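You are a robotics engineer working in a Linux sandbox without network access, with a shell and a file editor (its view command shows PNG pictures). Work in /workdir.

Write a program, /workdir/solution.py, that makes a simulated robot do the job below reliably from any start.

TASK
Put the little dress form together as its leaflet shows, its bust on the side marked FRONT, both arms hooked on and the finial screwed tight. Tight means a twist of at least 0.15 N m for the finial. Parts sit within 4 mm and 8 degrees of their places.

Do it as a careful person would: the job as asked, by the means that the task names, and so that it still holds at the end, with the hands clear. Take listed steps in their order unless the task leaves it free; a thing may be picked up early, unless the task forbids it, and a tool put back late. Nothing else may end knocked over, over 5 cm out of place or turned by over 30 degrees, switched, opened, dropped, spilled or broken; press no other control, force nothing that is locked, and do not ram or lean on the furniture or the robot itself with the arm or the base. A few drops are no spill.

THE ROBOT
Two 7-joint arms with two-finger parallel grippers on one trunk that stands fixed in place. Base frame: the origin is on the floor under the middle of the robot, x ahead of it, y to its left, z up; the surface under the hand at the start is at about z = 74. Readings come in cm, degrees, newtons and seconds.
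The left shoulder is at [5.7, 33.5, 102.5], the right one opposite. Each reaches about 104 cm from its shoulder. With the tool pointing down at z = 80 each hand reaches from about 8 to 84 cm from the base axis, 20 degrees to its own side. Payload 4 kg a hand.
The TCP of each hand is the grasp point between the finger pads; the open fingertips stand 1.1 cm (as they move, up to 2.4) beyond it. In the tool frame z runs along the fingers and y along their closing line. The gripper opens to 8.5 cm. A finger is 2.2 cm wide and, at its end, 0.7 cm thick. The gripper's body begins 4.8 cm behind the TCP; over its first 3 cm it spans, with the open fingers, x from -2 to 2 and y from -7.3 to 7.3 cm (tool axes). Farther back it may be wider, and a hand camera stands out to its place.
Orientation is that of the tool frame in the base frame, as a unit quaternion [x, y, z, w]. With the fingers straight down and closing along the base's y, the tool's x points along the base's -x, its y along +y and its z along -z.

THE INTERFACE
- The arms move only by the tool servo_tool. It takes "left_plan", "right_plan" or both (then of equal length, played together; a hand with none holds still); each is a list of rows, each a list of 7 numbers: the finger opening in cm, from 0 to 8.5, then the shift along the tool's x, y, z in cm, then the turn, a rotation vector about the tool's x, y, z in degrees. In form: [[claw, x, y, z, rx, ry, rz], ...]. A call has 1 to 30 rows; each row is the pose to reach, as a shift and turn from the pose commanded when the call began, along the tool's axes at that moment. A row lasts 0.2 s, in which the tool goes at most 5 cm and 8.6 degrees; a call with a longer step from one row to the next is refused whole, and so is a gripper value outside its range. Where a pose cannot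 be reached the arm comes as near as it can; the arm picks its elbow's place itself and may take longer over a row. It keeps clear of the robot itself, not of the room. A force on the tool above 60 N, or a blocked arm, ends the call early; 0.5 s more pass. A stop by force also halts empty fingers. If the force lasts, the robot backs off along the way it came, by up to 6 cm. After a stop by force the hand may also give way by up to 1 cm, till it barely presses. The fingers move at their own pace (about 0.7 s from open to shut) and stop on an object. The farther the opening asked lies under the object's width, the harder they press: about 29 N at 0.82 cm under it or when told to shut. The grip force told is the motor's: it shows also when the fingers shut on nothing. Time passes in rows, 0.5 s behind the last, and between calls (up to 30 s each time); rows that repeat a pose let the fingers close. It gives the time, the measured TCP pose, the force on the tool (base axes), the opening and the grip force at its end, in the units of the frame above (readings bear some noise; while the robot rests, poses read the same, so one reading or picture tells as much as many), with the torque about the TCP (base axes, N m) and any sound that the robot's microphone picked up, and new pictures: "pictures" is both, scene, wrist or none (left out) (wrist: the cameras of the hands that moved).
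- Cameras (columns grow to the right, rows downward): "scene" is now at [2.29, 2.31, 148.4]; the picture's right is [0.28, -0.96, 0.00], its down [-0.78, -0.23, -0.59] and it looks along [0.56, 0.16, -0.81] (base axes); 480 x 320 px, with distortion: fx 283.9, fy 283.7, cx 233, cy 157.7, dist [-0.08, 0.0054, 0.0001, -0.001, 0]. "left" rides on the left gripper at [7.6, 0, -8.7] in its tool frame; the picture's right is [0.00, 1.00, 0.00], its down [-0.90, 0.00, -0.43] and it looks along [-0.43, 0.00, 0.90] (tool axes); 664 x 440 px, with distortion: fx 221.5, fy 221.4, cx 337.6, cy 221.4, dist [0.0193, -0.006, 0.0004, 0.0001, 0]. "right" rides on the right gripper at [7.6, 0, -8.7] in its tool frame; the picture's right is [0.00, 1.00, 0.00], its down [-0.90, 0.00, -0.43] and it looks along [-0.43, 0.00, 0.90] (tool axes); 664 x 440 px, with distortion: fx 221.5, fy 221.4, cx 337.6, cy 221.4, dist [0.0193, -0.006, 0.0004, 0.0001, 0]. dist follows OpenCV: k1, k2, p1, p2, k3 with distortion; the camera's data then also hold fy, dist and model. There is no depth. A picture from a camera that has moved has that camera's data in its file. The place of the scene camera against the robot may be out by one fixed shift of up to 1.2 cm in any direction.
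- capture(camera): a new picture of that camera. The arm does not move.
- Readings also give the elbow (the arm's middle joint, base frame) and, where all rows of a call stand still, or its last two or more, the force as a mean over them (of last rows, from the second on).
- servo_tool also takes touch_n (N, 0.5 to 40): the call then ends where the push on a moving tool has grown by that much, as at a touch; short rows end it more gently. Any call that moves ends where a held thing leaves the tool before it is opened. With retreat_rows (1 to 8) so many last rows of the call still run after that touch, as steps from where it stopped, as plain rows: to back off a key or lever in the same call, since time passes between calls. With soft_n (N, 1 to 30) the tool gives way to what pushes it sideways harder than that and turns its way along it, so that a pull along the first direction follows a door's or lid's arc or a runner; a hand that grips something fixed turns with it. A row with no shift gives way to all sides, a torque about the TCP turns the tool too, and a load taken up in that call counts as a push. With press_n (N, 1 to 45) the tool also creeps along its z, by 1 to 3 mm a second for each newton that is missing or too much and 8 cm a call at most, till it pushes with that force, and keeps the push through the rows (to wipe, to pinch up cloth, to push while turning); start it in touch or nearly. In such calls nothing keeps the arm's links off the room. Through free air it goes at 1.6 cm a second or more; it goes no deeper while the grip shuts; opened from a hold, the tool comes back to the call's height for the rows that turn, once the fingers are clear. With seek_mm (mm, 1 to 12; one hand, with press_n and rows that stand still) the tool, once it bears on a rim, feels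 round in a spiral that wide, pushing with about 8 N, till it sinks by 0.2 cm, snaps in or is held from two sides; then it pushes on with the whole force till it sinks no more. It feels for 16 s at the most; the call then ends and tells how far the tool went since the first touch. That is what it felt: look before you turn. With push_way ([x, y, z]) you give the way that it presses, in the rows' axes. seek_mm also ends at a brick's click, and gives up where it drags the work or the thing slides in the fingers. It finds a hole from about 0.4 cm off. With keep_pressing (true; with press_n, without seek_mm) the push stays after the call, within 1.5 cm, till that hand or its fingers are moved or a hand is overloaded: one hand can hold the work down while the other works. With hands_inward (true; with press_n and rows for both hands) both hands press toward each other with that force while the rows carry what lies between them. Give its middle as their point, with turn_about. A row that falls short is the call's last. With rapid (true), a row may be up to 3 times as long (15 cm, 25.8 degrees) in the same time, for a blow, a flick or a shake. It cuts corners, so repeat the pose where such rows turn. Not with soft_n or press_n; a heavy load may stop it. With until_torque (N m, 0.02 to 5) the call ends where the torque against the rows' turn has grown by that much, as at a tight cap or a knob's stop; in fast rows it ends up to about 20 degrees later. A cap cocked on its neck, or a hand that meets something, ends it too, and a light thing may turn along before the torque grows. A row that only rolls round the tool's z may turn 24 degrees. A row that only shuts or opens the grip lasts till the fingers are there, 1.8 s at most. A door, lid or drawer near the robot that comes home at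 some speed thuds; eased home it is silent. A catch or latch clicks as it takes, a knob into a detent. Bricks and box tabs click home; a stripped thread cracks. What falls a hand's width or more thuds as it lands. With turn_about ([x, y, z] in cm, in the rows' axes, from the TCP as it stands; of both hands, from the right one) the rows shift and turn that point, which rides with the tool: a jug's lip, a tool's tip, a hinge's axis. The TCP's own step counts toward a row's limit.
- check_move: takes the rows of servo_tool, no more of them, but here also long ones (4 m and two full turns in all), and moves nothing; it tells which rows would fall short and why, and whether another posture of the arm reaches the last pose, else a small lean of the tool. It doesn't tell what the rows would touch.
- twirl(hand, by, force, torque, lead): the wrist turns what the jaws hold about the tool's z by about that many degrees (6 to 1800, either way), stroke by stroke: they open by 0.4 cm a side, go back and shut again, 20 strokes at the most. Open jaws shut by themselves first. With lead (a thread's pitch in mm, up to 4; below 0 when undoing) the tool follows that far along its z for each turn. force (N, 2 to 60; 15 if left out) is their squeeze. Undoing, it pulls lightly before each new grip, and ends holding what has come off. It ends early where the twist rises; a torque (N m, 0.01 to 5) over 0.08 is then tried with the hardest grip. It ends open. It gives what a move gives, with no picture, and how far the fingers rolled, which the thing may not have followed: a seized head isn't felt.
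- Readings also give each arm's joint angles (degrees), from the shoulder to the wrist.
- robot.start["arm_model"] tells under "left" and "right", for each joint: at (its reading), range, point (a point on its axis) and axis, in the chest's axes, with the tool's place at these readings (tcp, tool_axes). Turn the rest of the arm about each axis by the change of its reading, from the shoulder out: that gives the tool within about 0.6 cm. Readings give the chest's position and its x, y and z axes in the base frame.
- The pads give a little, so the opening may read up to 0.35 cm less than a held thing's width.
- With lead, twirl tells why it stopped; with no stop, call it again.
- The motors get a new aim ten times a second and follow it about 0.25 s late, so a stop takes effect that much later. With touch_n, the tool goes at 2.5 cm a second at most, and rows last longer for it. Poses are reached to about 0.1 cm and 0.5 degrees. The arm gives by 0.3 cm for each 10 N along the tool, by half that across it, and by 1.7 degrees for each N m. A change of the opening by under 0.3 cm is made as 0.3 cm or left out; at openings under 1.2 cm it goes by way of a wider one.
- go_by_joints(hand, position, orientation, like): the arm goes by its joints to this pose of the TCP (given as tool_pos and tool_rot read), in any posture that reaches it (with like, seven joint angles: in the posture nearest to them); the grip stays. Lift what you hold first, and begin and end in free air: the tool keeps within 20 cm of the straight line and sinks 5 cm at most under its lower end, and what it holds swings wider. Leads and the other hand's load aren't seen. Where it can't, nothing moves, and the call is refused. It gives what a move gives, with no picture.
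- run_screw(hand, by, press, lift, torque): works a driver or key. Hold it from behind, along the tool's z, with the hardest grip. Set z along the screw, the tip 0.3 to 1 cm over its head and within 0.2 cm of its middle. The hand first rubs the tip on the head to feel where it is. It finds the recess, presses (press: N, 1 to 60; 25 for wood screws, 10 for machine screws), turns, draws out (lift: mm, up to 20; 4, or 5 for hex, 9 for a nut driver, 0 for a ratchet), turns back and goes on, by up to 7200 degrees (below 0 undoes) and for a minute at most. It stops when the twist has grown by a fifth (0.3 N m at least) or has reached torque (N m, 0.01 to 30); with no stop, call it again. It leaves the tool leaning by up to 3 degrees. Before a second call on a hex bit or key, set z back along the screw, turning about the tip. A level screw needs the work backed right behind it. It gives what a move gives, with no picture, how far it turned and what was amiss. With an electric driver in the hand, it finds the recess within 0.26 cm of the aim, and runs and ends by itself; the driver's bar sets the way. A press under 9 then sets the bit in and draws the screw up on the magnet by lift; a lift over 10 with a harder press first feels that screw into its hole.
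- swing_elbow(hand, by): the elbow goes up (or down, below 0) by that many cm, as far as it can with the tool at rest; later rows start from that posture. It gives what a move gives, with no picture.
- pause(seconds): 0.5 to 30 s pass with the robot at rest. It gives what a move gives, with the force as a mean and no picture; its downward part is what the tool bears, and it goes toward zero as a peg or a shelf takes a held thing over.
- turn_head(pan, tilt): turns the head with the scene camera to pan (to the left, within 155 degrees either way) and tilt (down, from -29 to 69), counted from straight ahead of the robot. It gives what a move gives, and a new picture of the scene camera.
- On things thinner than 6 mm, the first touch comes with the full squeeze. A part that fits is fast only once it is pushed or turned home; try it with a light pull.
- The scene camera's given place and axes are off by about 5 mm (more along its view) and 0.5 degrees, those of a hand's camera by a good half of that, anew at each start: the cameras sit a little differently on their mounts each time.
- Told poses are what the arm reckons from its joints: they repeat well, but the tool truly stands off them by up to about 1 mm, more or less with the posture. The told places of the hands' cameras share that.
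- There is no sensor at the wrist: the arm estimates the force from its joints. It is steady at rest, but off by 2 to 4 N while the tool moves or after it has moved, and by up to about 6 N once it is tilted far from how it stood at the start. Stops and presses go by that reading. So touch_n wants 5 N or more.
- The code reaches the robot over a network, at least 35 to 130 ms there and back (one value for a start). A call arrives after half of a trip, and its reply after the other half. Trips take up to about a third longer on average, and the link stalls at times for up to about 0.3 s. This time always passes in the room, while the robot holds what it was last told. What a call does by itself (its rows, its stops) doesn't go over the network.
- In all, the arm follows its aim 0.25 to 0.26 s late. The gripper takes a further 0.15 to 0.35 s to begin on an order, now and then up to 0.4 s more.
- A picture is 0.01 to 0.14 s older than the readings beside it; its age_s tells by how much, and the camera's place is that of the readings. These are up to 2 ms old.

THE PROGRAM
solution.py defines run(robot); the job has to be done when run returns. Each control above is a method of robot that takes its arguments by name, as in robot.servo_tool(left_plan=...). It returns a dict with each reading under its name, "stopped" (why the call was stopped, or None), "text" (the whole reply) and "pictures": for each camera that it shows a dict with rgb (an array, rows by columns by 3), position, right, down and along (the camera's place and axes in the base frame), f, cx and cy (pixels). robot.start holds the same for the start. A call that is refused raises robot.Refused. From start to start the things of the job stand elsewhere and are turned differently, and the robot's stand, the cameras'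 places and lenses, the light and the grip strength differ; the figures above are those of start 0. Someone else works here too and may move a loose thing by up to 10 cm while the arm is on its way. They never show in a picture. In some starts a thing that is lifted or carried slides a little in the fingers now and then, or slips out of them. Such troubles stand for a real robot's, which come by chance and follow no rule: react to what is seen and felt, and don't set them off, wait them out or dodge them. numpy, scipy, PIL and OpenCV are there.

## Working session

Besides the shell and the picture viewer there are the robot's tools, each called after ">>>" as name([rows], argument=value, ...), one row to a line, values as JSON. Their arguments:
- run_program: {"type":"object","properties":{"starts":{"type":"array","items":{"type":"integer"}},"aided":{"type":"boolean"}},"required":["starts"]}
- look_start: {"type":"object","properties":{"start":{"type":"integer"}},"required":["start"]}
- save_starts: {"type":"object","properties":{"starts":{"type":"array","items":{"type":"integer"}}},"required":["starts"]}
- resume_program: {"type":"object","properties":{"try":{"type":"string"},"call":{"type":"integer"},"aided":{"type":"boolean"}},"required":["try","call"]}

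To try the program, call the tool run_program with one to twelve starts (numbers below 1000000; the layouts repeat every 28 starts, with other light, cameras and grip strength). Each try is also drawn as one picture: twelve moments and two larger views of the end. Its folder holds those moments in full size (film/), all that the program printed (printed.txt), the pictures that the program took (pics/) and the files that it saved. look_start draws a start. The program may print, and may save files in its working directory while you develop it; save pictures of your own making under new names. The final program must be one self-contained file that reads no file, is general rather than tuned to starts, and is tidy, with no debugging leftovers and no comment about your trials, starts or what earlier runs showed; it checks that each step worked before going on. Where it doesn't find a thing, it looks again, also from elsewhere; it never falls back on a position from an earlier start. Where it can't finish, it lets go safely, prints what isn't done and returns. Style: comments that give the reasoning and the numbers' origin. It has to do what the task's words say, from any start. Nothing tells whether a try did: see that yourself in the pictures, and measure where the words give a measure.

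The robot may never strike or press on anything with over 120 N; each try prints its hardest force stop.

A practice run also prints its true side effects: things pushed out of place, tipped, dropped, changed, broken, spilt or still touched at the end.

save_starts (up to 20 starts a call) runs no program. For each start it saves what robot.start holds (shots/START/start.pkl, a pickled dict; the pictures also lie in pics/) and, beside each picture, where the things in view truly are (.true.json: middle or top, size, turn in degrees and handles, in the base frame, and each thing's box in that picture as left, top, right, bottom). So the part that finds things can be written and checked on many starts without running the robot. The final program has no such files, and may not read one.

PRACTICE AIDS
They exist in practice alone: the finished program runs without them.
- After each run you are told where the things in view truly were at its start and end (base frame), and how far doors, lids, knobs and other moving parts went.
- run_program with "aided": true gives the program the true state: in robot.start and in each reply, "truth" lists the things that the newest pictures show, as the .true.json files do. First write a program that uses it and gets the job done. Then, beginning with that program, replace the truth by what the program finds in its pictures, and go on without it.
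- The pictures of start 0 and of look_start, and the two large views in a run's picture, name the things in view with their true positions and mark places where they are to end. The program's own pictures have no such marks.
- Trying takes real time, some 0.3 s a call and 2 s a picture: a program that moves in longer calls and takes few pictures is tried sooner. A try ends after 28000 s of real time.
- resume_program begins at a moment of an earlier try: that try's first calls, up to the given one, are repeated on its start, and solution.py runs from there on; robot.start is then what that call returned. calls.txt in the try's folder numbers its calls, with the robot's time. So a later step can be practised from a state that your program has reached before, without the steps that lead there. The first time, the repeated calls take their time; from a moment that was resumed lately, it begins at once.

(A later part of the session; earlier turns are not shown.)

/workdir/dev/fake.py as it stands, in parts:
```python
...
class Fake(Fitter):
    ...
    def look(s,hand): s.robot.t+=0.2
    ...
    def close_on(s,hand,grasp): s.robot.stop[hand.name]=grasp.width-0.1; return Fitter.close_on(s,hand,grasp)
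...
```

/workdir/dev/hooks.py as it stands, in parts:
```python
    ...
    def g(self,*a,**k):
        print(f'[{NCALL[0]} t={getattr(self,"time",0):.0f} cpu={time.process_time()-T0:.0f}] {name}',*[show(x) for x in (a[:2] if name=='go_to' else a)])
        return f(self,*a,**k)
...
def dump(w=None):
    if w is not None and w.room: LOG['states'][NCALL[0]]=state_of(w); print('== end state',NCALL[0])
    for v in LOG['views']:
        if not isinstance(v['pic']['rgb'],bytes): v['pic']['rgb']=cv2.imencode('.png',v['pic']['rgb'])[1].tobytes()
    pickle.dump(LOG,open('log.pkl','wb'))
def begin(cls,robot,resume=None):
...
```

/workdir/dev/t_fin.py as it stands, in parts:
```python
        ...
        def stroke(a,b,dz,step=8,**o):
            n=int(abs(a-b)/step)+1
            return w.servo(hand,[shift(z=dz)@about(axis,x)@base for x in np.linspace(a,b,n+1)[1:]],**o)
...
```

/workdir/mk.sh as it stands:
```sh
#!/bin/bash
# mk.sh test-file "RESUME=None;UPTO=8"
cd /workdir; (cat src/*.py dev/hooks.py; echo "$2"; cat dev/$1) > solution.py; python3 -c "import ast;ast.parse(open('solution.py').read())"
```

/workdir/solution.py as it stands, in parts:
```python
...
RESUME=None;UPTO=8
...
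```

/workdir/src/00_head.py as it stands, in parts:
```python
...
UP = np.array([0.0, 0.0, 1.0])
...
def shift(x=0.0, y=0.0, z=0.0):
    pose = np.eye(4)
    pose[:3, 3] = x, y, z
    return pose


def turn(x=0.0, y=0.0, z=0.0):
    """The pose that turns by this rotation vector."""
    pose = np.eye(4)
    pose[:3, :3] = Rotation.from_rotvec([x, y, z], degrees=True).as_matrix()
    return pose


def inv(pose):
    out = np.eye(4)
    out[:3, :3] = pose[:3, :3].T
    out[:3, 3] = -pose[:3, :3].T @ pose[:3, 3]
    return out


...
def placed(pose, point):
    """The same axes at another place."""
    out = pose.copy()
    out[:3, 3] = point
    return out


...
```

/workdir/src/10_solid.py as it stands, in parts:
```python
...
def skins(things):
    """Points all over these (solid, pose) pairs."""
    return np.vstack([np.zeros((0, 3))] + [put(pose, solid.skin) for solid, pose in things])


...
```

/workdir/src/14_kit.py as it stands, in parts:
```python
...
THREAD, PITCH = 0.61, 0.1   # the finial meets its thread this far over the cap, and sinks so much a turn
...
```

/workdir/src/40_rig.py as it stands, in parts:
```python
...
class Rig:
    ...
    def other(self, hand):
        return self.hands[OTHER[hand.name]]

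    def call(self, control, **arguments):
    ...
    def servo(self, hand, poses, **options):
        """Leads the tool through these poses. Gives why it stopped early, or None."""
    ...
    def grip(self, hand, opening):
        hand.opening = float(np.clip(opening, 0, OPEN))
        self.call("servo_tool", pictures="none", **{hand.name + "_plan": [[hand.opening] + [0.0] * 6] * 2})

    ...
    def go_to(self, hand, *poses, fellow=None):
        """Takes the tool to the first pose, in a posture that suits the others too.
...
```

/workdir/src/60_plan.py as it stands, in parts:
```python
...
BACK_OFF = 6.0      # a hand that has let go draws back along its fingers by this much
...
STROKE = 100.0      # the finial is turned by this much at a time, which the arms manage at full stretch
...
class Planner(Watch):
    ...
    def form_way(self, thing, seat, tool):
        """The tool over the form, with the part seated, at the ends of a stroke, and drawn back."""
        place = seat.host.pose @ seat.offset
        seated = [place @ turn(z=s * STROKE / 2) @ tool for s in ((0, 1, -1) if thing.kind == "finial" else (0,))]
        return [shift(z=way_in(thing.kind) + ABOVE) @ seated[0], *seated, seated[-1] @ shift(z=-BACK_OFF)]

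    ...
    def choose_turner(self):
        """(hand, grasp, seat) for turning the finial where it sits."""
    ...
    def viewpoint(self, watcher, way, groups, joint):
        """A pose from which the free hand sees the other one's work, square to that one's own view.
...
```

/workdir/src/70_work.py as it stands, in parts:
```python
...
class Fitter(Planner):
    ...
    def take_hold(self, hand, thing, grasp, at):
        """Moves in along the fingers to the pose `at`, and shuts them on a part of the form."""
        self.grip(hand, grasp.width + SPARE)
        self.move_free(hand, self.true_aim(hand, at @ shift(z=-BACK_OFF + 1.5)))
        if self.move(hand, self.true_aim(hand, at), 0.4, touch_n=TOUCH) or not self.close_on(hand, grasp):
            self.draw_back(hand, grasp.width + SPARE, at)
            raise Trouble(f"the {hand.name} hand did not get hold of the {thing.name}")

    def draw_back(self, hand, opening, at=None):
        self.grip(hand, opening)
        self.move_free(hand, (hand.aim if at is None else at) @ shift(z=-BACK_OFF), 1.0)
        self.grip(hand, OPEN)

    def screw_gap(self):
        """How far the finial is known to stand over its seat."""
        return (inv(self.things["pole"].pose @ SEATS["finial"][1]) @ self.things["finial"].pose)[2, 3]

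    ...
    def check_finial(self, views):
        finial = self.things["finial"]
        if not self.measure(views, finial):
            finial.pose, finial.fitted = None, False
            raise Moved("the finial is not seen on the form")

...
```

>>> run_program(starts=[16,1,20,18], aided=true)

```text
start 16: the program ran to its end; ended at 1313 s after 596 calls; force stops 0; side effects: none; picture: runs/022_start16/film.png
truly, at the start (base frame, cm): square pole middle [71.1, 9.2, 75.3], turned -77.0 degrees; hip section middle [52.2, 3.7, 76.3], turned 148.0 degrees; waist section middle [64.2, 24.7, 75.3], turned -125.0 degrees; bust section middle [79.4, -18.7, 78.0], turned 66.0 degrees; padded arm middle [52.2, -4.8, 74.7], turned -84.0 degrees; padded arm middle [55.6, -21.8, 74.7], turned -97.0 degrees; neck cap middle [56.6, 13.3, 74.5], turned 175.0 degrees; finial middle [63.0, -30.3, 75.4], turned -161.0 degrees; dress form foot middle [68.5, 0.0, 75.3], turned -90.0 degrees; broken gear middle [64.5, -40.5, 74.6], turned -90.0 degrees; pole holder middle [74.5, 25.0, 75.1], turned -90.0 degrees
truly, at the end (base frame, cm): square pole middle [69.3, 0.0, 86.4], turned -32.0 degrees; hip section middle [69.3, 0.0, 83.3], turned -123.0 degrees; waist section middle [69.2, -0.1, 86.9], turned 58.0 degrees; bust section middle [69.0, 0.1, 92.2], turned -122.0 degrees; padded arm middle [66.8, -4.0, 89.5], turned -122.0 degrees; padded arm middle [71.7, 3.9, 89.5], turned 58.0 degrees; neck cap middle [69.2, -0.1, 96.7], turned 144.0 degrees; finial middle [69.3, 0.0, 98.7], turned 77.0 degrees; broken gear middle [64.5, -40.5, 74.6], turned -90.0 degrees
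ot get hold of the foot.
== state 543: finial
[543 t=1224 cpu=198] tighten
[543 t=1224 cpu=199] go_to right <[ 68.6  -3.5 106.8] head 79 tilt 24 cam up>
[544 t=1226 cpu=200] go_to left <[67.6  6.6 79.7] head -76 tilt 69 cam up>
  [548|v108] form foot: sup 0.60/715 ch [ 0.01 -0.02  0.   -0.01 -0.   -0.08] [69.25 -0.2  75.34] tilt 0.2 yaw 148.9 | err [-0.05  0.    0.04] true yaw -121.0 tilt 0
  [548|v108] host finial: sup 0.93/38 ch [ 0.01  0.    0.12 -0.    0.    0.  ] [69.22 -0.22 99.54] tilt 0.1 yaw -30.6 | err [-0.08 -0.02  0.84] true yaw 77.0 tilt 0
Trouble: the left hand did not get hold of the foot.
== state 555: finial
[555 t=1243 cpu=201] tighten
[555 t=1243 cpu=202] go_to right <[ 68.6  -3.5 106.9] head 79 tilt 24 cam up>
[556 t=1245 cpu=202] go_to left <[67.6  6.6 79.7] head -76 tilt 69 cam up>
  [560|v110] form foot: sup 0.60/710 ch [ 0.05 -0.02 -0.   -0.01  0.    0.1 ] [69.22 -0.16 75.34] tilt 0.2 yaw 149.0 | err [-0.08 -0.06  0.04] true yaw -121.0 tilt 0
  [560|v110] host finial: sup 0.93/38 ch [ 0.01  0.    0.1  -0.    0.    0.  ] [69.2  -0.18 99.63] tilt 0.1 yaw -30.5 | err [-0.1  -0.08  0.93] true yaw 77.0 tilt 0
Trouble: the left hand did not get hold of the foot.
== state 567: finial
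[567 t=1262 cpu=204] tighten
[567 t=1262 cpu=204] go_to right <[ 68.6  -3.4 107. ] head 79 tilt 24 cam up>
[568 t=1263 cpu=205] go_to left <[67.5  6.7 79.7] head -76 tilt 69 cam up>
  [572|v112] form foot: sup 0.56/710 ch [-0.01 -0.04 -0.01 -0.02  0.01  0.49] [69.25 -0.14 75.32] tilt 0.2 yaw 149.5 | err [-0.05 -0.04  0.02] true yaw -121.0 tilt 0
  [572|v112] host finial: sup 0.93/38 ch [ 0.    0.01  0.08 -0.    0.    0.01] [69.23 -0.16 99.71] tilt 0.1 yaw -30.0 | err [-0.07 -0.06  1.01] true yaw 78.0 tilt 0
Trouble: the left hand did not get hold of the foot.
== state 579: finial
[579 t=1281 cpu=206] tighten
[579 t=1281 cpu=207] go_to right <[ 68.6  -3.4 107.1] head 80 tilt 24 cam up>
[580 t=1283 cpu=208] go_to left <[67.5  6.7 79.7] head -76 tilt 69 cam up>
  [584|v114] form foot: sup 0.58/714 ch [ 0.03 -0.02 -0.01 -0.01  0.01 -0.03] [69.24 -0.1  75.32] tilt 0.2 yaw 149.5 | err [-0.06 -0.    0.02] true yaw -121.0 tilt 0
  [584|v114] host finial: sup 0.93/38 ch [-0.    0.01  0.05 -0.   -0.    0.02] [69.22 -0.12 99.75] tilt 0.1 yaw -30.0 | err [-0.08 -0.02  1.05] true yaw 77.0 tilt 0
Trouble: the left hand did not get hold of the foot.
LEFT ['finial']
[591 t=1301 cpu=209] park left
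[594 t=1308 cpu=209] park right
END t 1312.8 cpu 209.494736971
== end state 596

start 1: the program ran to its end; ended at 1416 s after 657 calls; force stops 0; side effects: none; picture: runs/022_start1/film.png
truly, at the start (base frame, cm): square pole middle [63.4, 26.2, 75.3], turned 158.0 degrees; hip section middle [40.7, 13.4, 76.3], turned -117.0 degrees; waist section middle [52.1, 15.9, 75.3], turned -20.0 degrees; bust section middle [72.5, -14.0, 78.0], turned 97.0 degrees; padded arm middle [50.2, -10.5, 74.7], turned -93.0 degrees; padded arm middle [45.0, -16.7, 74.7], turned -89.0 degrees; neck cap middle [52.0, 7.3, 74.5], turned 171.0 degrees; finial middle [66.6, -26.6, 75.4], turned -173.0 degrees; pole holder middle [67.4, 24.2, 75.1], turned -122.0 degrees; dress form foot middle [63.5, 0.0, 75.3], turned -90.0 degrees; broken gear middle [59.5, -40.5, 74.6], turned -90.0 degrees
truly, at the end (base frame, cm): square pole middle [64.3, -1.1, 86.4], turned -53.0 degrees; hip section middle [64.3, -1.1, 83.3], turned 36.0 degrees; waist section middle [64.3, -1.1, 86.9], turned 36.0 degrees; bust section middle [64.1, -0.9, 92.2], turned -144.0 degrees; padded arm middle [60.5, -3.8, 89.5], turned -144.0 degrees; padded arm middle [68.0, 1.6, 89.5], turned 36.0 degrees; neck cap middle [64.2, -1.1, 96.7], turned 86.0 degrees; finial middle [64.3, -1.1, 98.6], turned 121.0 degrees; broken gear middle [59.5, -40.5, 74.6], turned -90.0 degrees; crank middle [66.5, -54.2, 81.7], turned -90.0 degrees; pole holder middle [67.4, 24.2, 75.1], turned -122.0 degrees
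e left hand did not get hold of the foot.
== state 600: finial
[600 t=1327 cpu=236] tighten
[600 t=1327 cpu=237] go_to right <[ 64.1  -3.  106.7] head 84 tilt 15 cam up>
[601 t=1329 cpu=238] go_to left <[57.5  0.2 79.6] head -11 tilt 69 cam up>
  [605|v112] form foot: sup 0.48/739 ch [0.02 0.02 0.   0.02 0.01 0.2 ] [64.35 -1.11 75.31] tilt 0.0 yaw 124.6 | err [ 0.05 -0.01  0.01] true yaw -143.0 tilt 0
  [605|v112] host finial: sup 0.69/36 ch [ 0.01 -0.01 -0.02 -0.    0.    0.02] [64.32 -1.08 98.96] tilt 0.3 yaw -25.3 | err [0.02 0.02 0.36] true yaw 121.0 tilt 0
Trouble: the left hand did not get hold of the foot.
== state 612: finial
[612 t=1345 cpu=239] tighten
[612 t=1345 cpu=239] go_to right <[ 64.1  -3.  106.6] head 84 tilt 15 cam up>
[613 t=1347 cpu=240] go_to left <[57.5  0.2 79.6] head -10 tilt 69 cam up>
  [617|v114] form foot: sup 0.50/736 ch [ 0.    0.03  0.01  0.02  0.01 -0.07] [64.33 -1.12 75.32] tilt 0.0 yaw 124.5 | err [ 0.03 -0.02  0.02] true yaw -143.0 tilt 0
  [617|v114] host finial: sup 0.79/36 ch [ 0.01 -0.01 -0.03  0.    0.    0.02] [64.31 -1.1  98.93] tilt 0.3 yaw -25.3 | err [0.01 0.   0.33] true yaw 121.0 tilt 0
Trouble: the left hand did not get hold of the foot.
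== state 624: finial
[624 t=1364 cpu=242] tighten
[624 t=1364 cpu=242] go_to right <[ 64.1  -3.1 106.6] head 84 tilt 15 cam up>
[625 t=1365 cpu=243] go_to left <[57.4  0.2 79.7] head -10 tilt 69 cam up>
  [629|v116] form foot: sup 0.50/739 ch [0.01 0.02 0.   0.02 0.01 0.04] [64.31 -1.12 75.32] tilt 0.1 yaw 124.6 | err [ 0.01 -0.02  0.02] true yaw -143.0 tilt 0
  [629|v116] host finial: sup 0.77/36 ch [ 0.01 -0.01 -0.03  0.    0.    0.02] [64.3  -1.11 98.91] tilt 0.3 yaw -25.3 | err [-0.   -0.01  0.31] true yaw 121.0 tilt 0
Trouble: the left hand did not get hold of the foot.
== state 636: finial
[636 t=1382 cpu=243] tighten
[636 t=1382 cpu=244] go_to right <[ 64.1  -3.1 106.6] head 84 tilt 15 cam up>
[637 t=1384 cpu=245] go_to left <[57.4  0.1 79.7] head -10 tilt 69 cam up>
  [641|v118] form foot: sup 0.51/739 ch [ 0.03  0.01  0.    0.02  0.01 -0.03] [64.28 -1.11 75.32] tilt 0.1 yaw 124.5 | err [ 0.08 -0.01  0.02] true yaw -143.0 tilt 0
  [641|v118] host finial: sup 0.74/36 ch [ 0.   -0.01 -0.02  0.   -0.    0.01] [64.27 -1.09 98.88] tilt 0.3 yaw -25.3 | err [0.07 0.01 0.28] true yaw 121.0 tilt 0
Trouble: the left hand did not get hold of the foot.
LEFT ['finial']
[648 t=1400 cpu=246] park left
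[652 t=1411 cpu=246] park right
END t 1416.0 cpu 246.419622737
== end state 654

start 20: the program ran to its end; ended at 1526 s after 721 calls; force stops 0; side effects: none; picture: runs/022_start20/film.png
truly, at the start (base frame, cm): square pole middle [78.1, -1.3, 75.3], turned 25.0 degrees; hip section middle [50.5, -11.6, 76.3], turned 79.0 degrees; waist section middle [63.6, 0.0, 75.3], turned 1.0 degrees; bust section middle [70.5, -21.1, 78.0], turned 8.0 degrees; padded arm middle [49.9, -19.9, 74.7], turned -91.0 degrees; padded arm middle [58.3, -26.6, 74.7], turned -75.0 degrees; neck cap middle [53.0, 9.3, 74.5], turned 88.0 degrees; finial middle [63.6, -37.8, 75.4], turned -170.0 degrees; pole holder middle [69.5, 15.0, 75.1], turned -90.0 degrees; dress form foot middle [63.5, -10.0, 75.3], turned -90.0 degrees; broken gear middle [59.5, -50.5, 74.6], turned -90.0 degrees
truly, at the end (base frame, cm): square pole middle [63.1, -9.3, 86.4], turned -4.0 degrees; hip section middle [63.1, -9.3, 83.3], turned 86.0 degrees; waist section middle [63.1, -9.3, 86.9], turned -94.0 degrees; bust section middle [62.8, -9.3, 92.2], turned -94.0 degrees; padded arm middle [63.4, -4.7, 89.5], turned 86.0 degrees; padded arm middle [62.7, -13.9, 89.5], turned -94.0 degrees; neck cap middle [63.1, -9.3, 96.7], turned 97.0 degrees; finial middle [63.1, -9.3, 98.6], turned 172.0 degrees; broken gear middle [59.5, -50.5, 74.6], turned -90.0 degrees
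 27.3 | err [0.03 0.05 0.29] true yaw 176.0 tilt 0
   grip force [28.0, 27.6]  [644] twist finial: 0.16 0.24
   grip force [28.0, 27.9]  [648] twist finial: 0.18 0.21
   grip force [27.3, 28.1]  [651] servo_tool stopped: stopped in row 6 (right hand): the torque grew by the amount asked; the commanded pose is now the measured one {'left': array([0.8, 0.6, 1. ]), 'right': array([-0.6,  0.2,  0.3])}
  [652] twist finial: 0.02 0.19
Trouble: row 1 steps farther than a row can; nothing moved.
== state 658: finial
[658 t=1416 cpu=203] tighten
[658 t=1416 cpu=204] go_to right <[ 62.8 -11.4 106.6] head 77 tilt 15 cam up>
[659 t=1419 cpu=204] go_to left <[56.8 -9.1 80.5] head -3 tilt 62 cam up>
  [662|v114] form foot: sup 0.57/847 ch [ 0.08 -0.09 -0.    0.    0.01 -0.63] [63.16 -9.36 75.27] tilt 0.1 yaw 176.7 | err [ 0.06  0.14 -0.03] true yaw -93.0 tilt 0
  [662|v114] host finial: sup 0.71/39 ch [ 0.01 -0.01 -0.05  0.    0.   -0.01] [63.16 -9.36 98.83] tilt 0.2 yaw 26.7 | err [0.06 0.04 0.23] true yaw 173.0 tilt 0
   grip force [28.1, 27.7]  [672] twist finial: 0.16 0.19
   grip force [27.4, 27.9]  [675] servo_tool stopped: stopped in row 3 (right hand): the torque grew by the amount asked; the commanded pose is now the measured one {'left': array([ 1. , -1.2,  2.2]), 'right': array([-0.5,  0.7,  0.1])}
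  [676] twist finial: 0.03 0.16
Trouble: row 1 steps farther than a row can; nothing moved.
== state 682: finial
[682 t=1464 cpu=205] tighten
[682 t=1464 cpu=206] go_to right <[ 62.7 -11.3 106.5] head 76 tilt 15 cam up>
[683 t=1466 cpu=207] go_to left <[56.7 -9.  80.5] head -3 tilt 62 cam up>
  [686|v116] form foot: sup 0.60/850 ch [ 0.06 -0.07  0.01  0.01  0.01  1.36] [63.1  -9.28 75.27] tilt 0.1 yaw 178.1 | err [ 0.    0.02 -0.03] true yaw -93.0 tilt 0
  [686|v116] host finial: sup 0.79/39 ch [ 0.   -0.01 -0.05  0.    0.    0.01] [63.11 -9.29 98.79] tilt 0.2 yaw 28.1 | err [0.01 0.01 0.19] true yaw 176.0 tilt 0
   grip force [27.7, 27.4]  [696] twist finial: 0.26 0.14
   grip force [28.2, 28.1]  [700] twist finial: 0.25 0.12
  [708|v118] form foot: sup 0.58/840 ch [-0.04 -0.03  0.    0.01  0.   -1.12] [63.15 -9.25 75.27] tilt 0.1 yaw 177.0 | err [ 0.05  0.05 -0.03] true yaw -92.0 tilt 0
  [708|v118] host finial: sup 0.60/39 ch [-0.02  0.02  0.   -0.   -0.    0.01] [63.13 -9.27 98.74] tilt 0.2 yaw 41.9 | err [0.03 0.03 0.14] true yaw 172.0 tilt 0
LEFT []
[708 t=1512 cpu=208] park left
[711 t=1522 cpu=209] park right
END t 1526.0 cpu 208.747823573
== end state 713

start 18: the program ran to its end; ended at 1213 s after 569 calls; force stops 0; side effects: none; picture: runs/022_start18/film.png
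truly, at the start (base frame, cm): square pole middle [74.5, 24.7, 75.3], turned 65.0 degrees; hip section middle [77.0, 1.3, 76.3], turned -95.0 degrees; waist section middle [49.7, 11.2, 75.3], turned 101.0 degrees; bust section middle [72.6, -19.9, 78.0], turned 81.0 degrees; padded arm middle [50.6, -14.8, 74.7], turned -104.0 degrees; padded arm middle [58.7, -22.6, 74.7], turned -110.0 degrees; neck cap middle [68.1, 5.5, 74.5], turned 161.0 degrees; finial middle [65.6, -28.8, 75.4], turned 83.0 degrees; dress form foot middle [63.5, -5.0, 75.3], turned -90.0 degrees; pole holder middle [69.5, 20.0, 75.1], turned -90.0 degrees; broken gear middle [59.5, -45.5, 74.6], turned -90.0 degrees
truly, at the end (base frame, cm): square pole middle [63.9, -5.2, 86.4], turned 71.0 degrees; hip section middle [63.9, -5.2, 83.3], turned -109.0 degrees; waist section middle [63.9, -5.2, 86.9], turned 71.0 degrees; bust section middle [63.6, -5.1, 92.2], turned -109.0 degrees; padded arm middle [62.4, -9.6, 89.5], turned -109.0 degrees; padded arm middle [65.3, -0.8, 89.5], turned 71.0 degrees; neck cap middle [63.8, -5.2, 96.7], turned 150.0 degrees; finial middle [63.9, -5.2, 98.6], turned 62.0 degrees; broken gear middle [59.5, -45.5, 74.6], turned -90.0 degrees
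0 tilt 0
== state 439: finial
[439 t=895 cpu=195] tighten
[439 t=895 cpu=195] go_to right <[ 63.1  -7.  107. ] head 79 tilt 15 cam up>
[439 t=895 cpu=196] park left [[ 10.83  41.47 -19.26  45.38 
[442 t=908 cpu=196] go_to left <[56.8 -3.  79.8] head -17 tilt 69 cam up>
  [449|v112] form foot: sup 0.63/825 ch [ 0.02  0.05  0.    0.01 -0.    0.5 ] [63.53 -5.06 75.41] tilt 0.1 yaw 178.6 | err [ 0.03 -0.06  0.11] true yaw -90.0 tilt 0
  [449|v112] host finial: sup 0.86/39 ch [ 0.   -0.01  0.05  0.    0.   -0.01] [63.51 -5.06 99.34] tilt 0.1 yaw 28.8 | err [ 0.01 -0.06  0.14] true yaw 60.0 tilt 0
   grip force [28.8, 29.0]  [459] twist finial: 0.01 0.59
   grip force [28.8, 28.6]  [463] twist finial: 0.0 0.57
   grip force [29.0, 29.1]  [467] twist finial: -0.07 0.54
   grip force [28.9, 28.6]  [471] twist finial: 0.07 0.51
   grip force [28.4, 28.3]  [475] twist finial: -0.11 0.48
   grip force [28.8, 29.0]  [479] twist finial: -0.07 0.46
   grip force [28.8, 28.2]  [483] twist finial: 0.04 0.43
   grip force [28.9, 28.9]  [487] twist finial: 0.12 0.4
   grip force [28.3, 28.8]  [491] twist finial: 0.12 0.37
   grip force [29.0, 28.9]  [495] twist finial: -0.01 0.34
   grip force [28.9, 29.4]  [499] twist finial: -0.02 0.32
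   grip force [28.7, 28.8]  [503] twist finial: 0.14 0.29
   grip force [28.7, 28.9]  [507] twist finial: -0.15 0.26
   grip force [28.6, 28.6]  [511] twist finial: -0.04 0.23
   grip force [29.3, 28.3]  [515] twist finial: -0.1 0.21
   grip force [28.9, 29.2]  [519] twist finial: 0.0 0.18
   grip force [29.4, 29.1]  [523] twist finial: 0.04 0.15
   grip force [29.0, 29.1]  [527] twist finial: 0.02 0.12
   grip force [28.3, 29.1]  [531] twist finial: 0.07 0.09
   grip force [28.4, 29.0]  [535] twist finial: 0.18 0.07
   grip force [28.8, 28.9]  [539] twist finial: -0.02 0.04
   grip force [29.2, 28.2]  [543] twist finial: 0.26 0.01
   grip force [29.0, 28.3]  [547] twist finial: 0.16 0.0
   grip force [29.3, 29.2]  [551] twist finial: 0.23 0.0
   grip force [28.9, 28.6]  [555] twist finial: 0.22 0.0
  [563|v114] form foot: sup 0.42/815 ch [-0.34  0.1  -0.01  0.    0.01 -5.46] [63.87 -5.16 75.4 ] tilt 0.1 yaw 173.1 | err [-0.03  0.04  0.1 ] true yaw -107.0 tilt 0
  [563|v114] host finial: sup 0.88/39 ch [ 0.    0.02 -0.05 -0.    0.    0.  ] [63.85 -5.15 98.66] tilt 0.1 yaw 38.3 | err [-0.05  0.05  0.06] true yaw 62.0 tilt 0
LEFT []
[563 t=1197 cpu=200] park left
[566 t=1209 cpu=200] park right
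END t 1213.0 cpu 200.163746226
== end state 568
```

```bash
cd /workdir; cat /tmp/top.txt | head -14; tail -3 /tmp/top.txt; cat /tmp/f0.txt | cut -c1-330 | sed 's/Trouble: (moved [^)]*)\.//g'; for d in runs/022_*; do stat -c '%y %n' $d/solution.py $d/log.pkl; done
```

```text
top - 02:12:32 up  2:56,  0 users,  load average: 4.56, 2.61, 1.65
Tasks: 97 total, 6 running, 91 sleep, 0 d-sleep, 0 stopped, 0 zombie
%Cpu(s): 98.2 us,  1.8 sy,  0.0 ni,  0.0 id,  0.0 wa,  0.0 hi,  0.0 si,  0.0 st 
MiB Mem :   3984.7 total,   2644.8 free,   1268.3 used,    290.4 buff/cache     
MiB Swap:      0.0 total,      0.0 free,      0.0 used.   2716.5 avail Mem 

  PID USER      PR  NI    VIRT    RES    SHR S  %CPU  %MEM     TIME+ COMMAND
 3789 agent     20   0  544916 239792  53440 R  42.3   5.9   0:47.25 python3.13
 3801 agent     20   0  577016 272044  53608 R  42.3   6.7   0:46.06 python3.13
 3785 agent     20   0  578988 274068  53636 R  38.0   6.7   0:45.83 python3.13
 3805 agent     20   0  584168 279128  53500 R  38.0   6.8   0:45.77 python3.13
 3759 agent     20   0  409468 109044  50392 R  25.4   2.7   2:10.94 python3.13
 3807 agent     20   0    8484   5600   3344 R   4.2   0.1   0:00.02 top
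    1 root      10 -10   67088  14952   9120 S   0.0   0.4   0:29.86 process_a+
               total        used        free      shared  buff/cache   available
Mem:            3984        1268        2644          13         290        2716
Swap:              0           0           0
28 ok  cpu 61 t 1189 put 2 ho 2    
29 ok  cpu 42 t 1038 put 0 ho 2   
30 ok  cpu 69 t 1369 put 3 ho 2     
31 ok  cpu 50 t 1194 put 1 ho 2    
32 ok  cpu 43 t 1046 put 2 ho 2  
33 ok  cpu 43 t 1001 put 1 ho 2   
34 ok  cpu 45 t 862 put 0 ho 2 
35 ok  cpu 46 t 958 put 0 ho 2  Trouble: the right arm finds no clear way. 
36 ok  cpu 76 t 1300 put 2 ho 2     
37 ok  cpu 60 t 1260 put 2 ho 2   Trouble: the right arm finds no clear way.  
38 ok  cpu 64 t 1245 put 1 ho 2      
39 ok  cpu 43 t 1094 put 1 ho 2   
40 ok  cpu 56 t 1199 put 2 ho 2    
41 ok  cpu 40 t 1041 put 1 ho 2   
42 ok  cpu 42 t 1010 put 1 ho 2  
43 LEFT ['hip'] cpu 10 t 161 put 0 ho 0  Trouble: no way is found to take the hip.
44 ok  cpu 47 t 1092 put 2 ho 2   
45 ok  cpu 27 t 865 put 1 ho 2
46 ok  cpu 43 t 1250 put 1 ho 2     
47 ok  cpu 40 t 918 put 1 ho 2 
48 ok  cpu 34 t 877 put 2 ho 2 Trouble: the left arm finds no clear way. Trouble: the right arm finds no clear way.
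49 ok  cpu 50 t 1003 put 1 ho 2  Trouble: the left arm finds no clear way. 
50 ok  cpu 74 t 1082 put 2 ho 2   
51 ok  cpu 111 t 1215 put 1 ho 2   Trouble: the right arm finds no clear way.  
52 ok  cpu 46 t 1128 put 0 ho 2    
53 ok  cpu 28 t 979 put 0 ho 2  Trouble: the left arm finds no clear way. 
54 ok  cpu 41 t 1064 put 1 ho 2   
55 ok  cpu 66 t 1158 put 2 ho 2   
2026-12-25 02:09:59.017219436 +0000 runs/022_start1/solution.py
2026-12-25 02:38:13.591300581 +0000 runs/022_start1/log.pkl
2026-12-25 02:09:58.833637670 +0000 runs/022_start16/solution.py
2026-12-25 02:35:47.471300581 +0000 runs/022_start16/log.pkl
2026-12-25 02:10:01.663950567 +0000 runs/022_start18/solution.py
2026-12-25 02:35:20.319300581 +0000 runs/022_start18/log.pkl
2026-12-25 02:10:01.262608062 +0000 runs/022_start20/solution.py
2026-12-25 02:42:31.247300581 +0000 runs/022_start20/log.pkl
```

```bash
cd /workdir; for s in 16 1 20 18; do echo "=========== $s"; grep "Trouble\|stopped\|TEXT\|lowered\|On the form\|left out\|^\[.*\(pick\|put_down\|find_lost\|tighten\)\|twist" runs/022_start$s/printed.txt | sed 's/   grip force \[[0-9., ]*\]//; s/; the commanded.*//' | cut -c1-150 | awk '/twist/{printf "%s ", $4; t=1; next} {if(t)print ""; t=0; print}' | head -52; done
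```

```text
=========== 16
[32 t=64 cpu=104] pick pole left G(w1.0 c0.0 True)
  [62] lowered pole: 0.05 [-2.3  2.2 12.8]
[67 t=163 cpu=114] pick hip right G(w5.3 c0.0 True)
  [95] lowered hip: 0.02 [-5.4 -2.6 16.3]
[100 t=238 cpu=120] pick waist left G(w4.4 c0.0 True)
  [127] lowered waist: -0.01 [-2.   2.8 10.9]
[132 t=308 cpu=130] pick bust right G(w2.65 c0.0 True)
[144 t=334 cpu=135] put_down right <[44.   6.7 74. ] head 0 tilt 180 cam down>
[154 t=367 cpu=138] pick bust left G(w2.65 c0.3 True)
  [188] lowered bust: -0.08 [1.1 0.7 9.7]
[193 t=454 cpu=148] pick arm 1 left G(w1.55 c0.0 False)
  [239] lowered arm 1: -0.1 [-2.5 -2.7 10.4]
[244 t=563 cpu=157] pick arm 2 right G(w1.55 c0.0 False)
  [290] lowered arm 2: -0.05 [-0.9  3.2 10.7]
[295 t=667 cpu=165] pick cap right G(w2.8 c0.5 True)
  [322] lowered cap: 0.05 [-1.7  0.1  9.7]
[327 t=731 cpu=171] pick finial right G(w2.45 c0.6 True)
  [356] lowered finial: -0.01 [-2.8  1.   3.5]
[361 t=801 cpu=179] tighten
Trouble: the left hand did not get hold of the foot.
[376 t=835 cpu=182] tighten
0.13 0.01 0.14 0.16 0.03 -0.16 -0.06 0.12 -0.05 0.42 -0.06 0.41 0.22 
Trouble: the finial stands 0.37 cm over the cap and takes 0.22 N m.
[456 t=1030 cpu=186] tighten
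0.09 0.06 -0.11 0.02 0.22 0.23 
Trouble: the finial stands 0.35 cm over the cap and takes 0.22 N m.
[500 t=1127 cpu=190] tighten
Trouble: the right hand did not get hold of the foot.
[513 t=1154 cpu=192] tighten
Trouble: the left hand did not get hold of the foot.
[531 t=1205 cpu=196] tighten
Trouble: the left hand did not get hold of the foot.
[543 t=1224 cpu=198] tighten
Trouble: the left hand did not get hold of the foot.
[555 t=1243 cpu=201] tighten
Trouble: the left hand did not get hold of the foot.
[567 t=1262 cpu=204] tighten
Trouble: the left hand did not get hold of the foot.
[579 t=1281 cpu=206] tighten
Trouble: the left hand did not get hold of the foot.
=========== 1
[30 t=55 cpu=104] pick pole left G(w1.0 c2.4 True)
  [63] lowered pole: 0.01 [-3.3  2.3 15.5]
[68 t=157 cpu=113] pick hip left G(w5.3 c0.0 True)
  [101] lowered hip: -0.1 [-1.9  1.  16.5]
[106 t=238 cpu=120] pick waist right G(w4.4 c0.0 True)
  [135] lowered waist: -0.13 [-3.1 -4.2 13.6]
[140 t=313 cpu=133] pick bust right G(w2.65 c0.0 True)
[153 t=348 cpu=139] put_down right <[51.  20.7 74. ] head 0 tilt 180 cam down>
[166 t=391 cpu=145] pick bust left G(w2.65 c0.3 True)
  [197] lowered bust: -0.1 [ 0.2  0.7 11.9]
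[202 t=483 cpu=154] pick arm 1 left G(w1.55 c0.0 False)
  [250] lowered arm 1: -0.06 [-1.6 -4.2 13.5]
[255 t=591 cpu=163] pick arm 2 right G(w1.55 c0.0 False)
  [300] lowered arm 2: -0.06 [-0.9  2.6 16.2]
[305 t=691 cpu=171] pick cap left G(w2.8 c0.0 True)
  [333] lowered cap: -0.0 [ 1.   0.2 12.2]
[338 t=755 cpu=178] pick finial right G(w2.45 c0.0 True)
  [368] lowered finial: 0.05 [0.4 1.9 5.9]
[373 t=821 cpu=185] tighten
0.1 0.13 0.1 -0.02 0.0 0.07 0.0 0.07 0.21 0.09 0.04 0.09 0.07 0.1 0.1 -0.02 0.03 -0.1 0.08 0.03 0.07 
  [477] servo_tool stopped: stopped in row 9 (left hand): the torque grew by the amount asked
0.01 
Trouble: row 1 steps farther than a row can; nothing moved.
[484 t=1076 cpu=189] tighten
  [498] servo_tool stopped: stopped in row 5 (left hand): the torque grew by the amount asked
0.02 
Trouble: row 1 steps farther than a row can; nothing moved.
[505 t=1116 cpu=191] tighten
  [526] servo_tool stopped: stopped in row 4 (right hand): the torque grew by the amount asked
0.21 
Trouble: row 1 steps farther than a row can; nothing moved.
[533 t=1179 cpu=195] tighten
Trouble: the form is no longer where it stood.
[537 t=1184 cpu=205] find_lost
[572 t=1251 cpu=232] tighten
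Trouble: the left hand did not get hold of the foot.
[588 t=1309 cpu=234] tighten
Trouble: the left hand did not get hold of the foot.
[600 t=1327 cpu=236] tighten
Trouble: the left hand did not get hold of the foot.
[612 t=1345 cpu=239] tighten
Trouble: the left hand did not get hold of the foot.
[624 t=1364 cpu=242] tighten
Trouble: the left hand did not get hold of the foot.
[636 t=1382 cpu=243] tighten
Trouble: the left hand did not get hold of the foot.
=========== 20
[31 t=53 cpu=104] pick pole left G(w1.0 c1.3 False)
[42 t=101 cpu=107] put_down left <[49.8 24.  76.3] head -120 tilt 85 cam down>
  [47] servo_tool stopped: stopped in row 8 (left hand): the force on the tool changed by as much as was asked
[51 t=120 cpu=108] pick pole left G(w1.0 c0.0 True)
  [81] lowered pole: 0.05 [-1.9  2.4 13.5]
[86 t=195 cpu=117] pick hip right G(w5.3 c0.0 True)
Trouble: the hip is no longer where it lay.
[93 t=210 cpu=117] find_lost
[126 t=269 cpu=131] pick hip right G(w5.3 c0.0 True)
  [154] lowered hip: -0.03 [-5.1  0.2 15.7]
[159 t=344 cpu=136] pick waist left G(w4.4 c0.0 True)
  [188] lowered waist: 0.03 [-3.4  2.7 13.4]
[193 t=418 cpu=142] pick bust right G(w2.65 c0.0 True)
  [225] lowered bust: -0.03 [ 0.4  0.9 11. ]
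[230 t=502 cpu=151] pick arm 1 right G(w1.55 c0.0 False)
  [274] lowered arm 1: -0.11 [-0.8  3.4 14.2]
[279 t=599 cpu=160] pick arm 2 right G(w1.55 c0.0 False)
[291 t=625 cpu=162] put_down right <[ 39.7 -21.8  74.8] head -157 tilt 92 cam down>
[299 t=640 cpu=163] pick arm 2 left G(w1.55 c0.0 False)
  [345] lowered arm 2: -0.05 [-4.   0.7 14.9]
[350 t=750 cpu=173] pick cap right G(w2.8 c0.0 True)
  [378] lowered cap: 0.03 [ 0.1 -1.6 11.3]
[383 t=817 cpu=180] pick finial right G(w2.45 c0.0 True)
  [415] lowered finial: -0.0 [ 0.  -0.2  2.6]
[420 t=882 cpu=188] tighten
-0.05 -0.01 0.02 0.04 0.02 -0.03 0.01 0.01 0.0 0.01 0.03 0.02 0.05 0.03 0.04 -0.02 0.01 0.07 0.03 -0.01 0.12 
  [522] servo_tool stopped: stopped in row 5 (right hand): the torque grew by the amount asked
0.04 
Trouble: row 1 steps farther than a row can; nothing moved.
[529 t=1152 cpu=191] tighten
0.12 
  [547] servo_tool stopped: stopped in row 4 (right hand): the torque grew by the amount asked
-0.01 
Trouble: row 1 steps farther than a row can; nothing moved.
[554 t=1201 cpu=193] tighten
0.26 
  [572] servo_tool stopped: stopped in row 5 (right hand): the torque grew by the amount asked
0.0 
Trouble: row 1 steps farther than a row can; nothing moved.
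[579 t=1250 cpu=196] tighten
0.34 
  [597] servo_tool stopped: stopped in row 5 (right hand): the torque grew by the amount asked
-0.05 
Trouble: row 1 steps farther than a row can; nothing moved.
[604 t=1300 cpu=199] tighten
0.31 
  [622] servo_tool stopped: stopped in row 10 (right hand): the torque grew by the amount asked
0.03 
Trouble: row 1 steps farther than a row can; nothing moved.
[629 t=1350 cpu=201] tighten
0.16 0.18 
  [651] servo_tool stopped: stopped in row 6 (right hand): the torque grew by the amount asked
=========== 18
[30 t=53 cpu=104] pick pole left G(w1.0 c0.7 False)
[41 t=105 cpu=107] put_down left <[49.8 38.  76.3] head -120 tilt 85 cam down>
  [46] servo_tool stopped: stopped in row 9 (left hand): the force on the tool changed by as much as was asked
[50 t=126 cpu=108] pick pole right G(w1.0 c0.0 True)
  [80] lowered pole: 0.02 [-1.9 -4.5 14.4]
[85 t=200 cpu=117] pick hip right G(w5.3 c0.0 True)
Trouble: the hip is not seen as it should sit in the hand.
Trouble: the hip is not seen as it should sit in the hand.
Trouble: the hip is not seen as it should sit in the hand.
  [140] lowered hip: 0.06 [-2.3 -5.3 16. ]
[145 t=305 cpu=134] pick waist right G(w4.4 c0.0 True)
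  [178] lowered waist: 0.04 [-3.5 -5.  13.7]
[183 t=372 cpu=141] pick bust right G(w2.65 c0.0 True)
  [212] lowered bust: -0.09 [-0.7 -3.9 11. ]
[217 t=451 cpu=148] pick arm 1 left G(w1.55 c0.0 False)
  [268] lowered arm 1: -0.06 [-0.8 -8.9 12.5]
[273 t=574 cpu=158] pick arm 2 right G(w1.55 c0.0 False)
  [317] lowered arm 2: -0.03 [-1.3  3.6  9.5]
[322 t=672 cpu=166] pick cap left G(w2.8 c0.0 True)
  [336] go_by_joints stopped: stopped (left hand): the held thing left the tool
Trouble: the right arm was stopped on its way (stopped (left hand): the held thing left the tool
Trouble: the cap has slipped out of the left hand.
[337 t=710 cpu=169] find_lost
[369 t=766 cpu=179] pick cap left G(w2.8 c0.0 True)
  [399] lowered cap: -0.02 [-0.9  0.  12.1]
[404 t=834 cpu=186] pick finial right G(w2.45 c0.0 True)
  [434] lowered finial: -0.01 [ 1.2 -3.8  4.9]
[439 t=895 cpu=195] tighten
0.01 0.0 -0.07 0.07 -0.11 -0.07 0.04 0.12 0.12 -0.01 -0.02 0.14 -0.15 -0.04 -0.1 0.0 0.04 0.02 0.07 0.18 -0.02 0.26 0.16 0.23 0.22 
```

```bash
cd /workdir; cat dev/t_fin.py | head -60; cat > dev/t_fin2.py <<'E'
def run(robot):
    w=begin(Fitter,robot,RESUME)
    try:
        finial=w.things['finial']; hand,grasp,seat=w.choose_turner(); watcher=w.other(hand)
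        def first_grip(): return placed(seat.host.pose @ seat.offset, finial.pose[:3, 3]) @ turn(z=STROKE / 2) @ grasp.tool
        way = [first_grip() @ shift(z=-BACK_OFF), first_grip(), *w.form_way(finial, seat, grasp.tool)[3:]]
        w.go_to(hand,*way)
        groups=(skins([(finial.solid,finial.pose)]),skins((t.solid, t.pose) for t in w.things.values() if t.fitted))
        pose=w.viewpoint(watcher,way,[g[::len(g)//60+1] for g in groups],finial.pose[:3,3]); w.go_to(watcher,pose,fellow=hand.joints); w.servo(watcher,[watcher.aim])
        w.check_finial([w.look(hand),w.look(watcher)])
        w.take_hold(hand,finial,grasp,first_grip())
        height=max(0,w.screw_gap())
        axis = placed(seat.host.pose @ seat.offset, finial.pose[:3, 3] - height * UP)
        tool = turn(z=-STROKE / 2) @ shift(z=-height) @ inv(axis) @ hand.aim
        sink = PITCH * STROKE / 360
        for k in range(int(height/sink)+6):
            height=max(0,height-sink)
            spins=np.linspace(STROKE/2,-STROKE/2,13)
            w.servo(hand,[axis@turn(z=spins[0])@shift(z=height-PRESS*f)@tool for f in (0.5,1)]+[axis@turn(z=s)@shift(z=height-PRESS)@tool for s in spins[1:]])
            T=[hand.torque[2]]; F=hand.force.copy(); g=hand.gap
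            if k%4==0 or height<0.08:
                for _ in range(3): w.call('pause',seconds=0.5); T.append(hand.torque[2])
            w.grip(hand,grasp.width+1.0); U=[hand.torque[2]]
            if k%4==0 or height<0.08:
                for _ in range(3): w.call('pause',seconds=0.5); U.append(hand.torque[2])
                w.look(watcher); print('     truth',{n:(TRUTH[n][0]['centre'],TRUTH[n][0]['yaw'],TRUTH[n][0]['tilt']) for n in ('bust','finial')})
            print(k,f'h {height:.2f} gap {g}',np.round(T,2),np.round(U,2),'drop',round(np.mean(T)-np.mean(U),2),'F',F-hand.force)
            w.stroke(hand, axis, shift(z=height) @ tool, -STROKE / 2, STROKE / 2)
            w.close_on(hand,grasp)
        finial.pose=axis@shift(z=height)
        w.draw_back(hand,grasp.width+1.2)
        w.check_finial([w.look(hand),w.look(watcher)]); print('gap',w.screw_gap())
    except Exception: traceback.print_exc(file=__import__('sys').stdout)
    finally: dump(w)
E
./mk.sh t_fin2.py "RESUME=('022_start16',361);PRESS=0.6"
```

```text
def about(axis,deg): return shift(*axis)@turn(z=deg)@shift(*-axis)
GRASPS['finial']=grasps(shift(z=0.8), 2.45, 0.9, ALL_ROUND,[(15, True, 0.0, True)])
def run(robot):
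    w=None
    try:
        w=begin(Fitter,robot,RESUME)
        f=w.things['finial']
        for k in range(4):
            if w.holder(f): break
            try: w.advance(f)
            except (Slipped,Moved) as e: print('TROUBLE',e)
        hand=w.holder(f); oth=w.other(hand)
        cost,seat=w.choose_seat(hand,f,inv(hand.held),hand.width)
        w.attend(hand,seat)
        way=w.line_up(hand,seat,0.5)
        axis=(hand.tool@hand.held)[:3,3]*(1,1,0)
        w.move(hand,shift(z=-0.85)@hand.aim,0.05)
        z0=hand.tool[2,3]; base=placed(hand.aim,np.r_[hand.aim[:2,3],z0])
        def rep(t,look=True):
            s=''
            if look:
                v=w.look(oth); fit=Fit(f.solid,shift(*axis)@shift(z=TRUTH['finial'][0]['foot_top_z'][0]),shift(*axis)@shift(z=98),(0.05,0.05,0.2,0.1,0.1,0.01))
                adjust([fit],[v],(4,2,2),w.known())
                s=(round(float(fit.pose[2,3]),3),TRUTH['finial'][0]['foot_top_z'][0],TRUTH['finial'][0]['yaw'],'foot',TRUTH['foot'][0]['yaw'],'bust',TRUTH['bust'][0]['yaw'])
            print(f'[{NCALL[0]} t={w.time:.0f}]',t,'dz %.2f aim %.2f head %.1f/%.1f'%(hand.tool[2,3]-z0,hand.aim[2,3]-z0,heading(hand.tool[:3,1]),heading(hand.aim[:3,1])),hand.force,hand.torque,'gap',hand.gap,s)
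        def stroke(a,b,dz,step=8,**o):
            n=int(abs(a-b)/step)+1
            return w.servo(hand,[shift(z=dz)@about(axis,x)@base for x in np.linspace(a,b,n+1)[1:]],**o)
        rep('start')
        a=0; total=0
        for k in range(22):
            s=stroke(a,-65,-total/3600-0.2); total+=a+65
            rep(f'stroke {k} {total} {s}')
            w.let_go(hand,1.0); 
            stroke(-65,65,-total/3600); a=65
            w.grip(hand,0); hand.load=f
            rep('regrip',False)
            if s or TRUTH['finial'][0]['foot_top_z'][0]<97.35: break
        LOG['states'][NCALL[0]]=state_of(w); print('== state',NCALL[0],total)
        for k in range(6):
            for b in range(55,-66,-10):
                stroke(b+10,b,-total/3600-0.4); total+=10
                rep(f'step {total} {b}',b in(55,-5,-65) or k>1)
                if abs(TRUTH['foot'][0]['yaw']+90)>15: return
            w.let_go(hand,1.0); rep('open',False)
            stroke(-65,65,-total/3600); a=65
            w.grip(hand,0); hand.load=f
            rep('regrip',False)
            LOG['states'][NCALL[0]]=state_of(w); print('== state',NCALL[0],total)
    except Exception: traceback.print_exc(file=__import__('sys').stdout)
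    finally: dump(w)
```

>>> resume_program(try="022_start16", call=361, aided=true)

```text
start 16: the program ran to its end; ended at 1199 s after 218 calls; force stops 0; side effects: none; picture: runs/023_start16/film.png
truly, at the start (base frame, cm): square pole middle [71.1, 9.2, 75.3], turned -77.0 degrees; hip section middle [52.2, 3.7, 76.3], turned 148.0 degrees; waist section middle [64.2, 24.7, 75.3], turned -125.0 degrees; bust section middle [79.4, -18.7, 78.0], turned 66.0 degrees; padded arm middle [52.2, -4.8, 74.7], turned -84.0 degrees; padded arm middle [55.6, -21.8, 74.7], turned -97.0 degrees; neck cap middle [56.6, 13.3, 74.5], turned 175.0 degrees; finial middle [63.0, -30.3, 75.4], turned -161.0 degrees; dress form foot middle [68.5, 0.0, 75.3], turned -90.0 degrees; broken gear middle [64.5, -40.5, 74.6], turned -90.0 degrees; pole holder middle [74.5, 25.0, 75.1], turned -90.0 degrees
truly, at the end (base frame, cm): square pole middle [68.5, 0.0, 86.4], turned -3.0 degrees; hip section middle [68.5, 0.0, 83.3], turned -94.0 degrees; waist section middle [68.5, 0.0, 86.9], turned 87.0 degrees; bust section middle [68.3, 0.0, 92.2], turned -93.0 degrees; padded arm middle [68.2, -4.7, 89.5], turned -93.0 degrees; padded arm middle [68.8, 4.6, 89.5], turned 87.0 degrees; neck cap middle [68.4, 0.0, 96.7], turned 172.0 degrees; finial middle [68.5, 0.0, 98.6], turned -170.0 degrees; dress form foot middle [68.5, 0.0, 75.3], turned -91.0 degrees; pole holder middle [74.5, 25.0, 75.1], turned -90.0 degrees; dress form leaflet middle [95.4, 3.3, 87.3], turned -90.0 degrees
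8.9], -36.0, 0)}
12 h 0.20 gap 2.43 [0.27 0.27 0.26 0.26] [0.24 0.25 0.25 0.25] drop 0.02 F [ 0.  -0.1  6.7]
13 h 0.17 gap 2.49 [0.24] [0.23] drop 0.01 F [-0.3 -0.1  7. ]
14 h 0.14 gap 2.43 [0.12] [0.09] drop 0.03 F [0.1 0.  6.2]
15 h 0.12 gap 2.49 [0.29] [0.28] drop 0.01 F [-0.1 -0.3  6.9]
     truth {'bust': ([68.3, 0.0, 92.2], -93.0, 0), 'finial': ([68.5, 0.0, 98.7], -75.0, 0)}
16 h 0.09 gap 2.43 [0.25 0.17 0.17 0.18] [0.16 0.16 0.15 0.16] drop 0.04 F [ 0.1 -0.4  6.4]
     truth {'bust': ([68.3, 0.0, 92.2], -93.0, 0), 'finial': ([68.5, 0.0, 98.7], -174.0, 0)}
17 h 0.06 gap 2.49 [0.08 0.09 0.09 0.09] [0.06 0.06 0.06 0.06] drop 0.03 F [0.  0.  6.4]
     truth {'bust': ([68.3, 0.0, 92.2], -93.0, 0), 'finial': ([68.5, 0.0, 98.7], 87.0, 0)}
18 h 0.03 gap 2.49 [0.21 0.21 0.21 0.21] [0.2  0.2  0.21 0.2 ] drop 0.01 F [-0.2  0.1  6.6]
     truth {'bust': ([68.3, 0.0, 92.2], -93.0, 0), 'finial': ([68.5, 0.0, 98.7], -13.0, 0)}
19 h 0.00 gap 2.43 [0.51 0.51 0.5  0.51] [0.48 0.49 0.49 0.49] drop 0.02 F [-0.1  0.2  6.4]
     truth {'bust': ([68.3, 0.0, 92.2], -93.0, 0), 'finial': ([68.5, 0.0, 98.6], -113.0, 0)}
20 h 0.00 gap 2.49 [0.26 0.25 0.25 0.25] [0.23 0.21 0.22 0.23] drop 0.03 F [0.  0.1 6.4]
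     truth {'bust': ([68.3, 0.0, 92.2], -93.0, 0), 'finial': ([68.5, 0.0, 98.6], -166.0, 0)}
21 h 0.00 gap 2.43 [0.5  0.47 0.46 0.44] [0.24 0.25 0.24 0.24] drop 0.22 F [ 0.5 -1.   4.5]
     truth {'bust': ([68.3, 0.0, 92.2], -93.0, 0), 'finial': ([68.5, 0.0, 98.6], -168.0, 0)}
22 h 0.00 gap 2.39 [0.49 0.46 0.44 0.43] [0.43 0.43 0.42 0.42] drop 0.03 F [-0.1 -0.5  2.6]
     truth {'bust': ([68.3, 0.0, 92.2], -94.0, 0), 'finial': ([68.5, 0.0, 98.6], -169.0, 0)}
23 h 0.00 gap 2.39 [0.34 0.31 0.3  0.28] [0.13 0.14 0.13 0.13] drop 0.18 F [ 0.2 -0.6  3.7]
     truth {'bust': ([68.3, 0.0, 92.2], -94.0, 0), 'finial': ([68.5, 0.0, 98.6], -170.0, 0)}
24 h 0.00 gap 2.39 [0.2  0.19 0.17 0.16] [0.12 0.12 0.11 0.11] drop 0.07 F [-1.4 -0.4  1.3]
     truth {'bust': ([68.3, 0.0, 92.2], -94.0, 0), 'finial': ([68.5, 0.0, 98.6], -171.0, 0)}
25 h 0.00 gap 2.39 [0.5  0.5  0.49 0.48] [0.45 0.45 0.45 0.46] drop 0.04 F [1.2 0.2 3.9]
  [579|v17] form foot: sup 0.75/618 ch [ 0.01 -0.01 -0.    0.    0.   -1.2 ] [68.49 -0.03 75.31] tilt 0.3 yaw 176.4 | err [-0.01 -0.03  0.01] true yaw -91.0 tilt 0
  [579|v17] host finial: sup 0.82/68 ch [ 0.03 -0.   -0.04  0.    0.01  0.02] [68.54 -0.01 98.61] tilt 0.0 yaw 41.9 | err [ 0.04 -0.01  0.01] true yaw -170.0 tilt 0
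gap -0.03715450468702386
== end state 579
```

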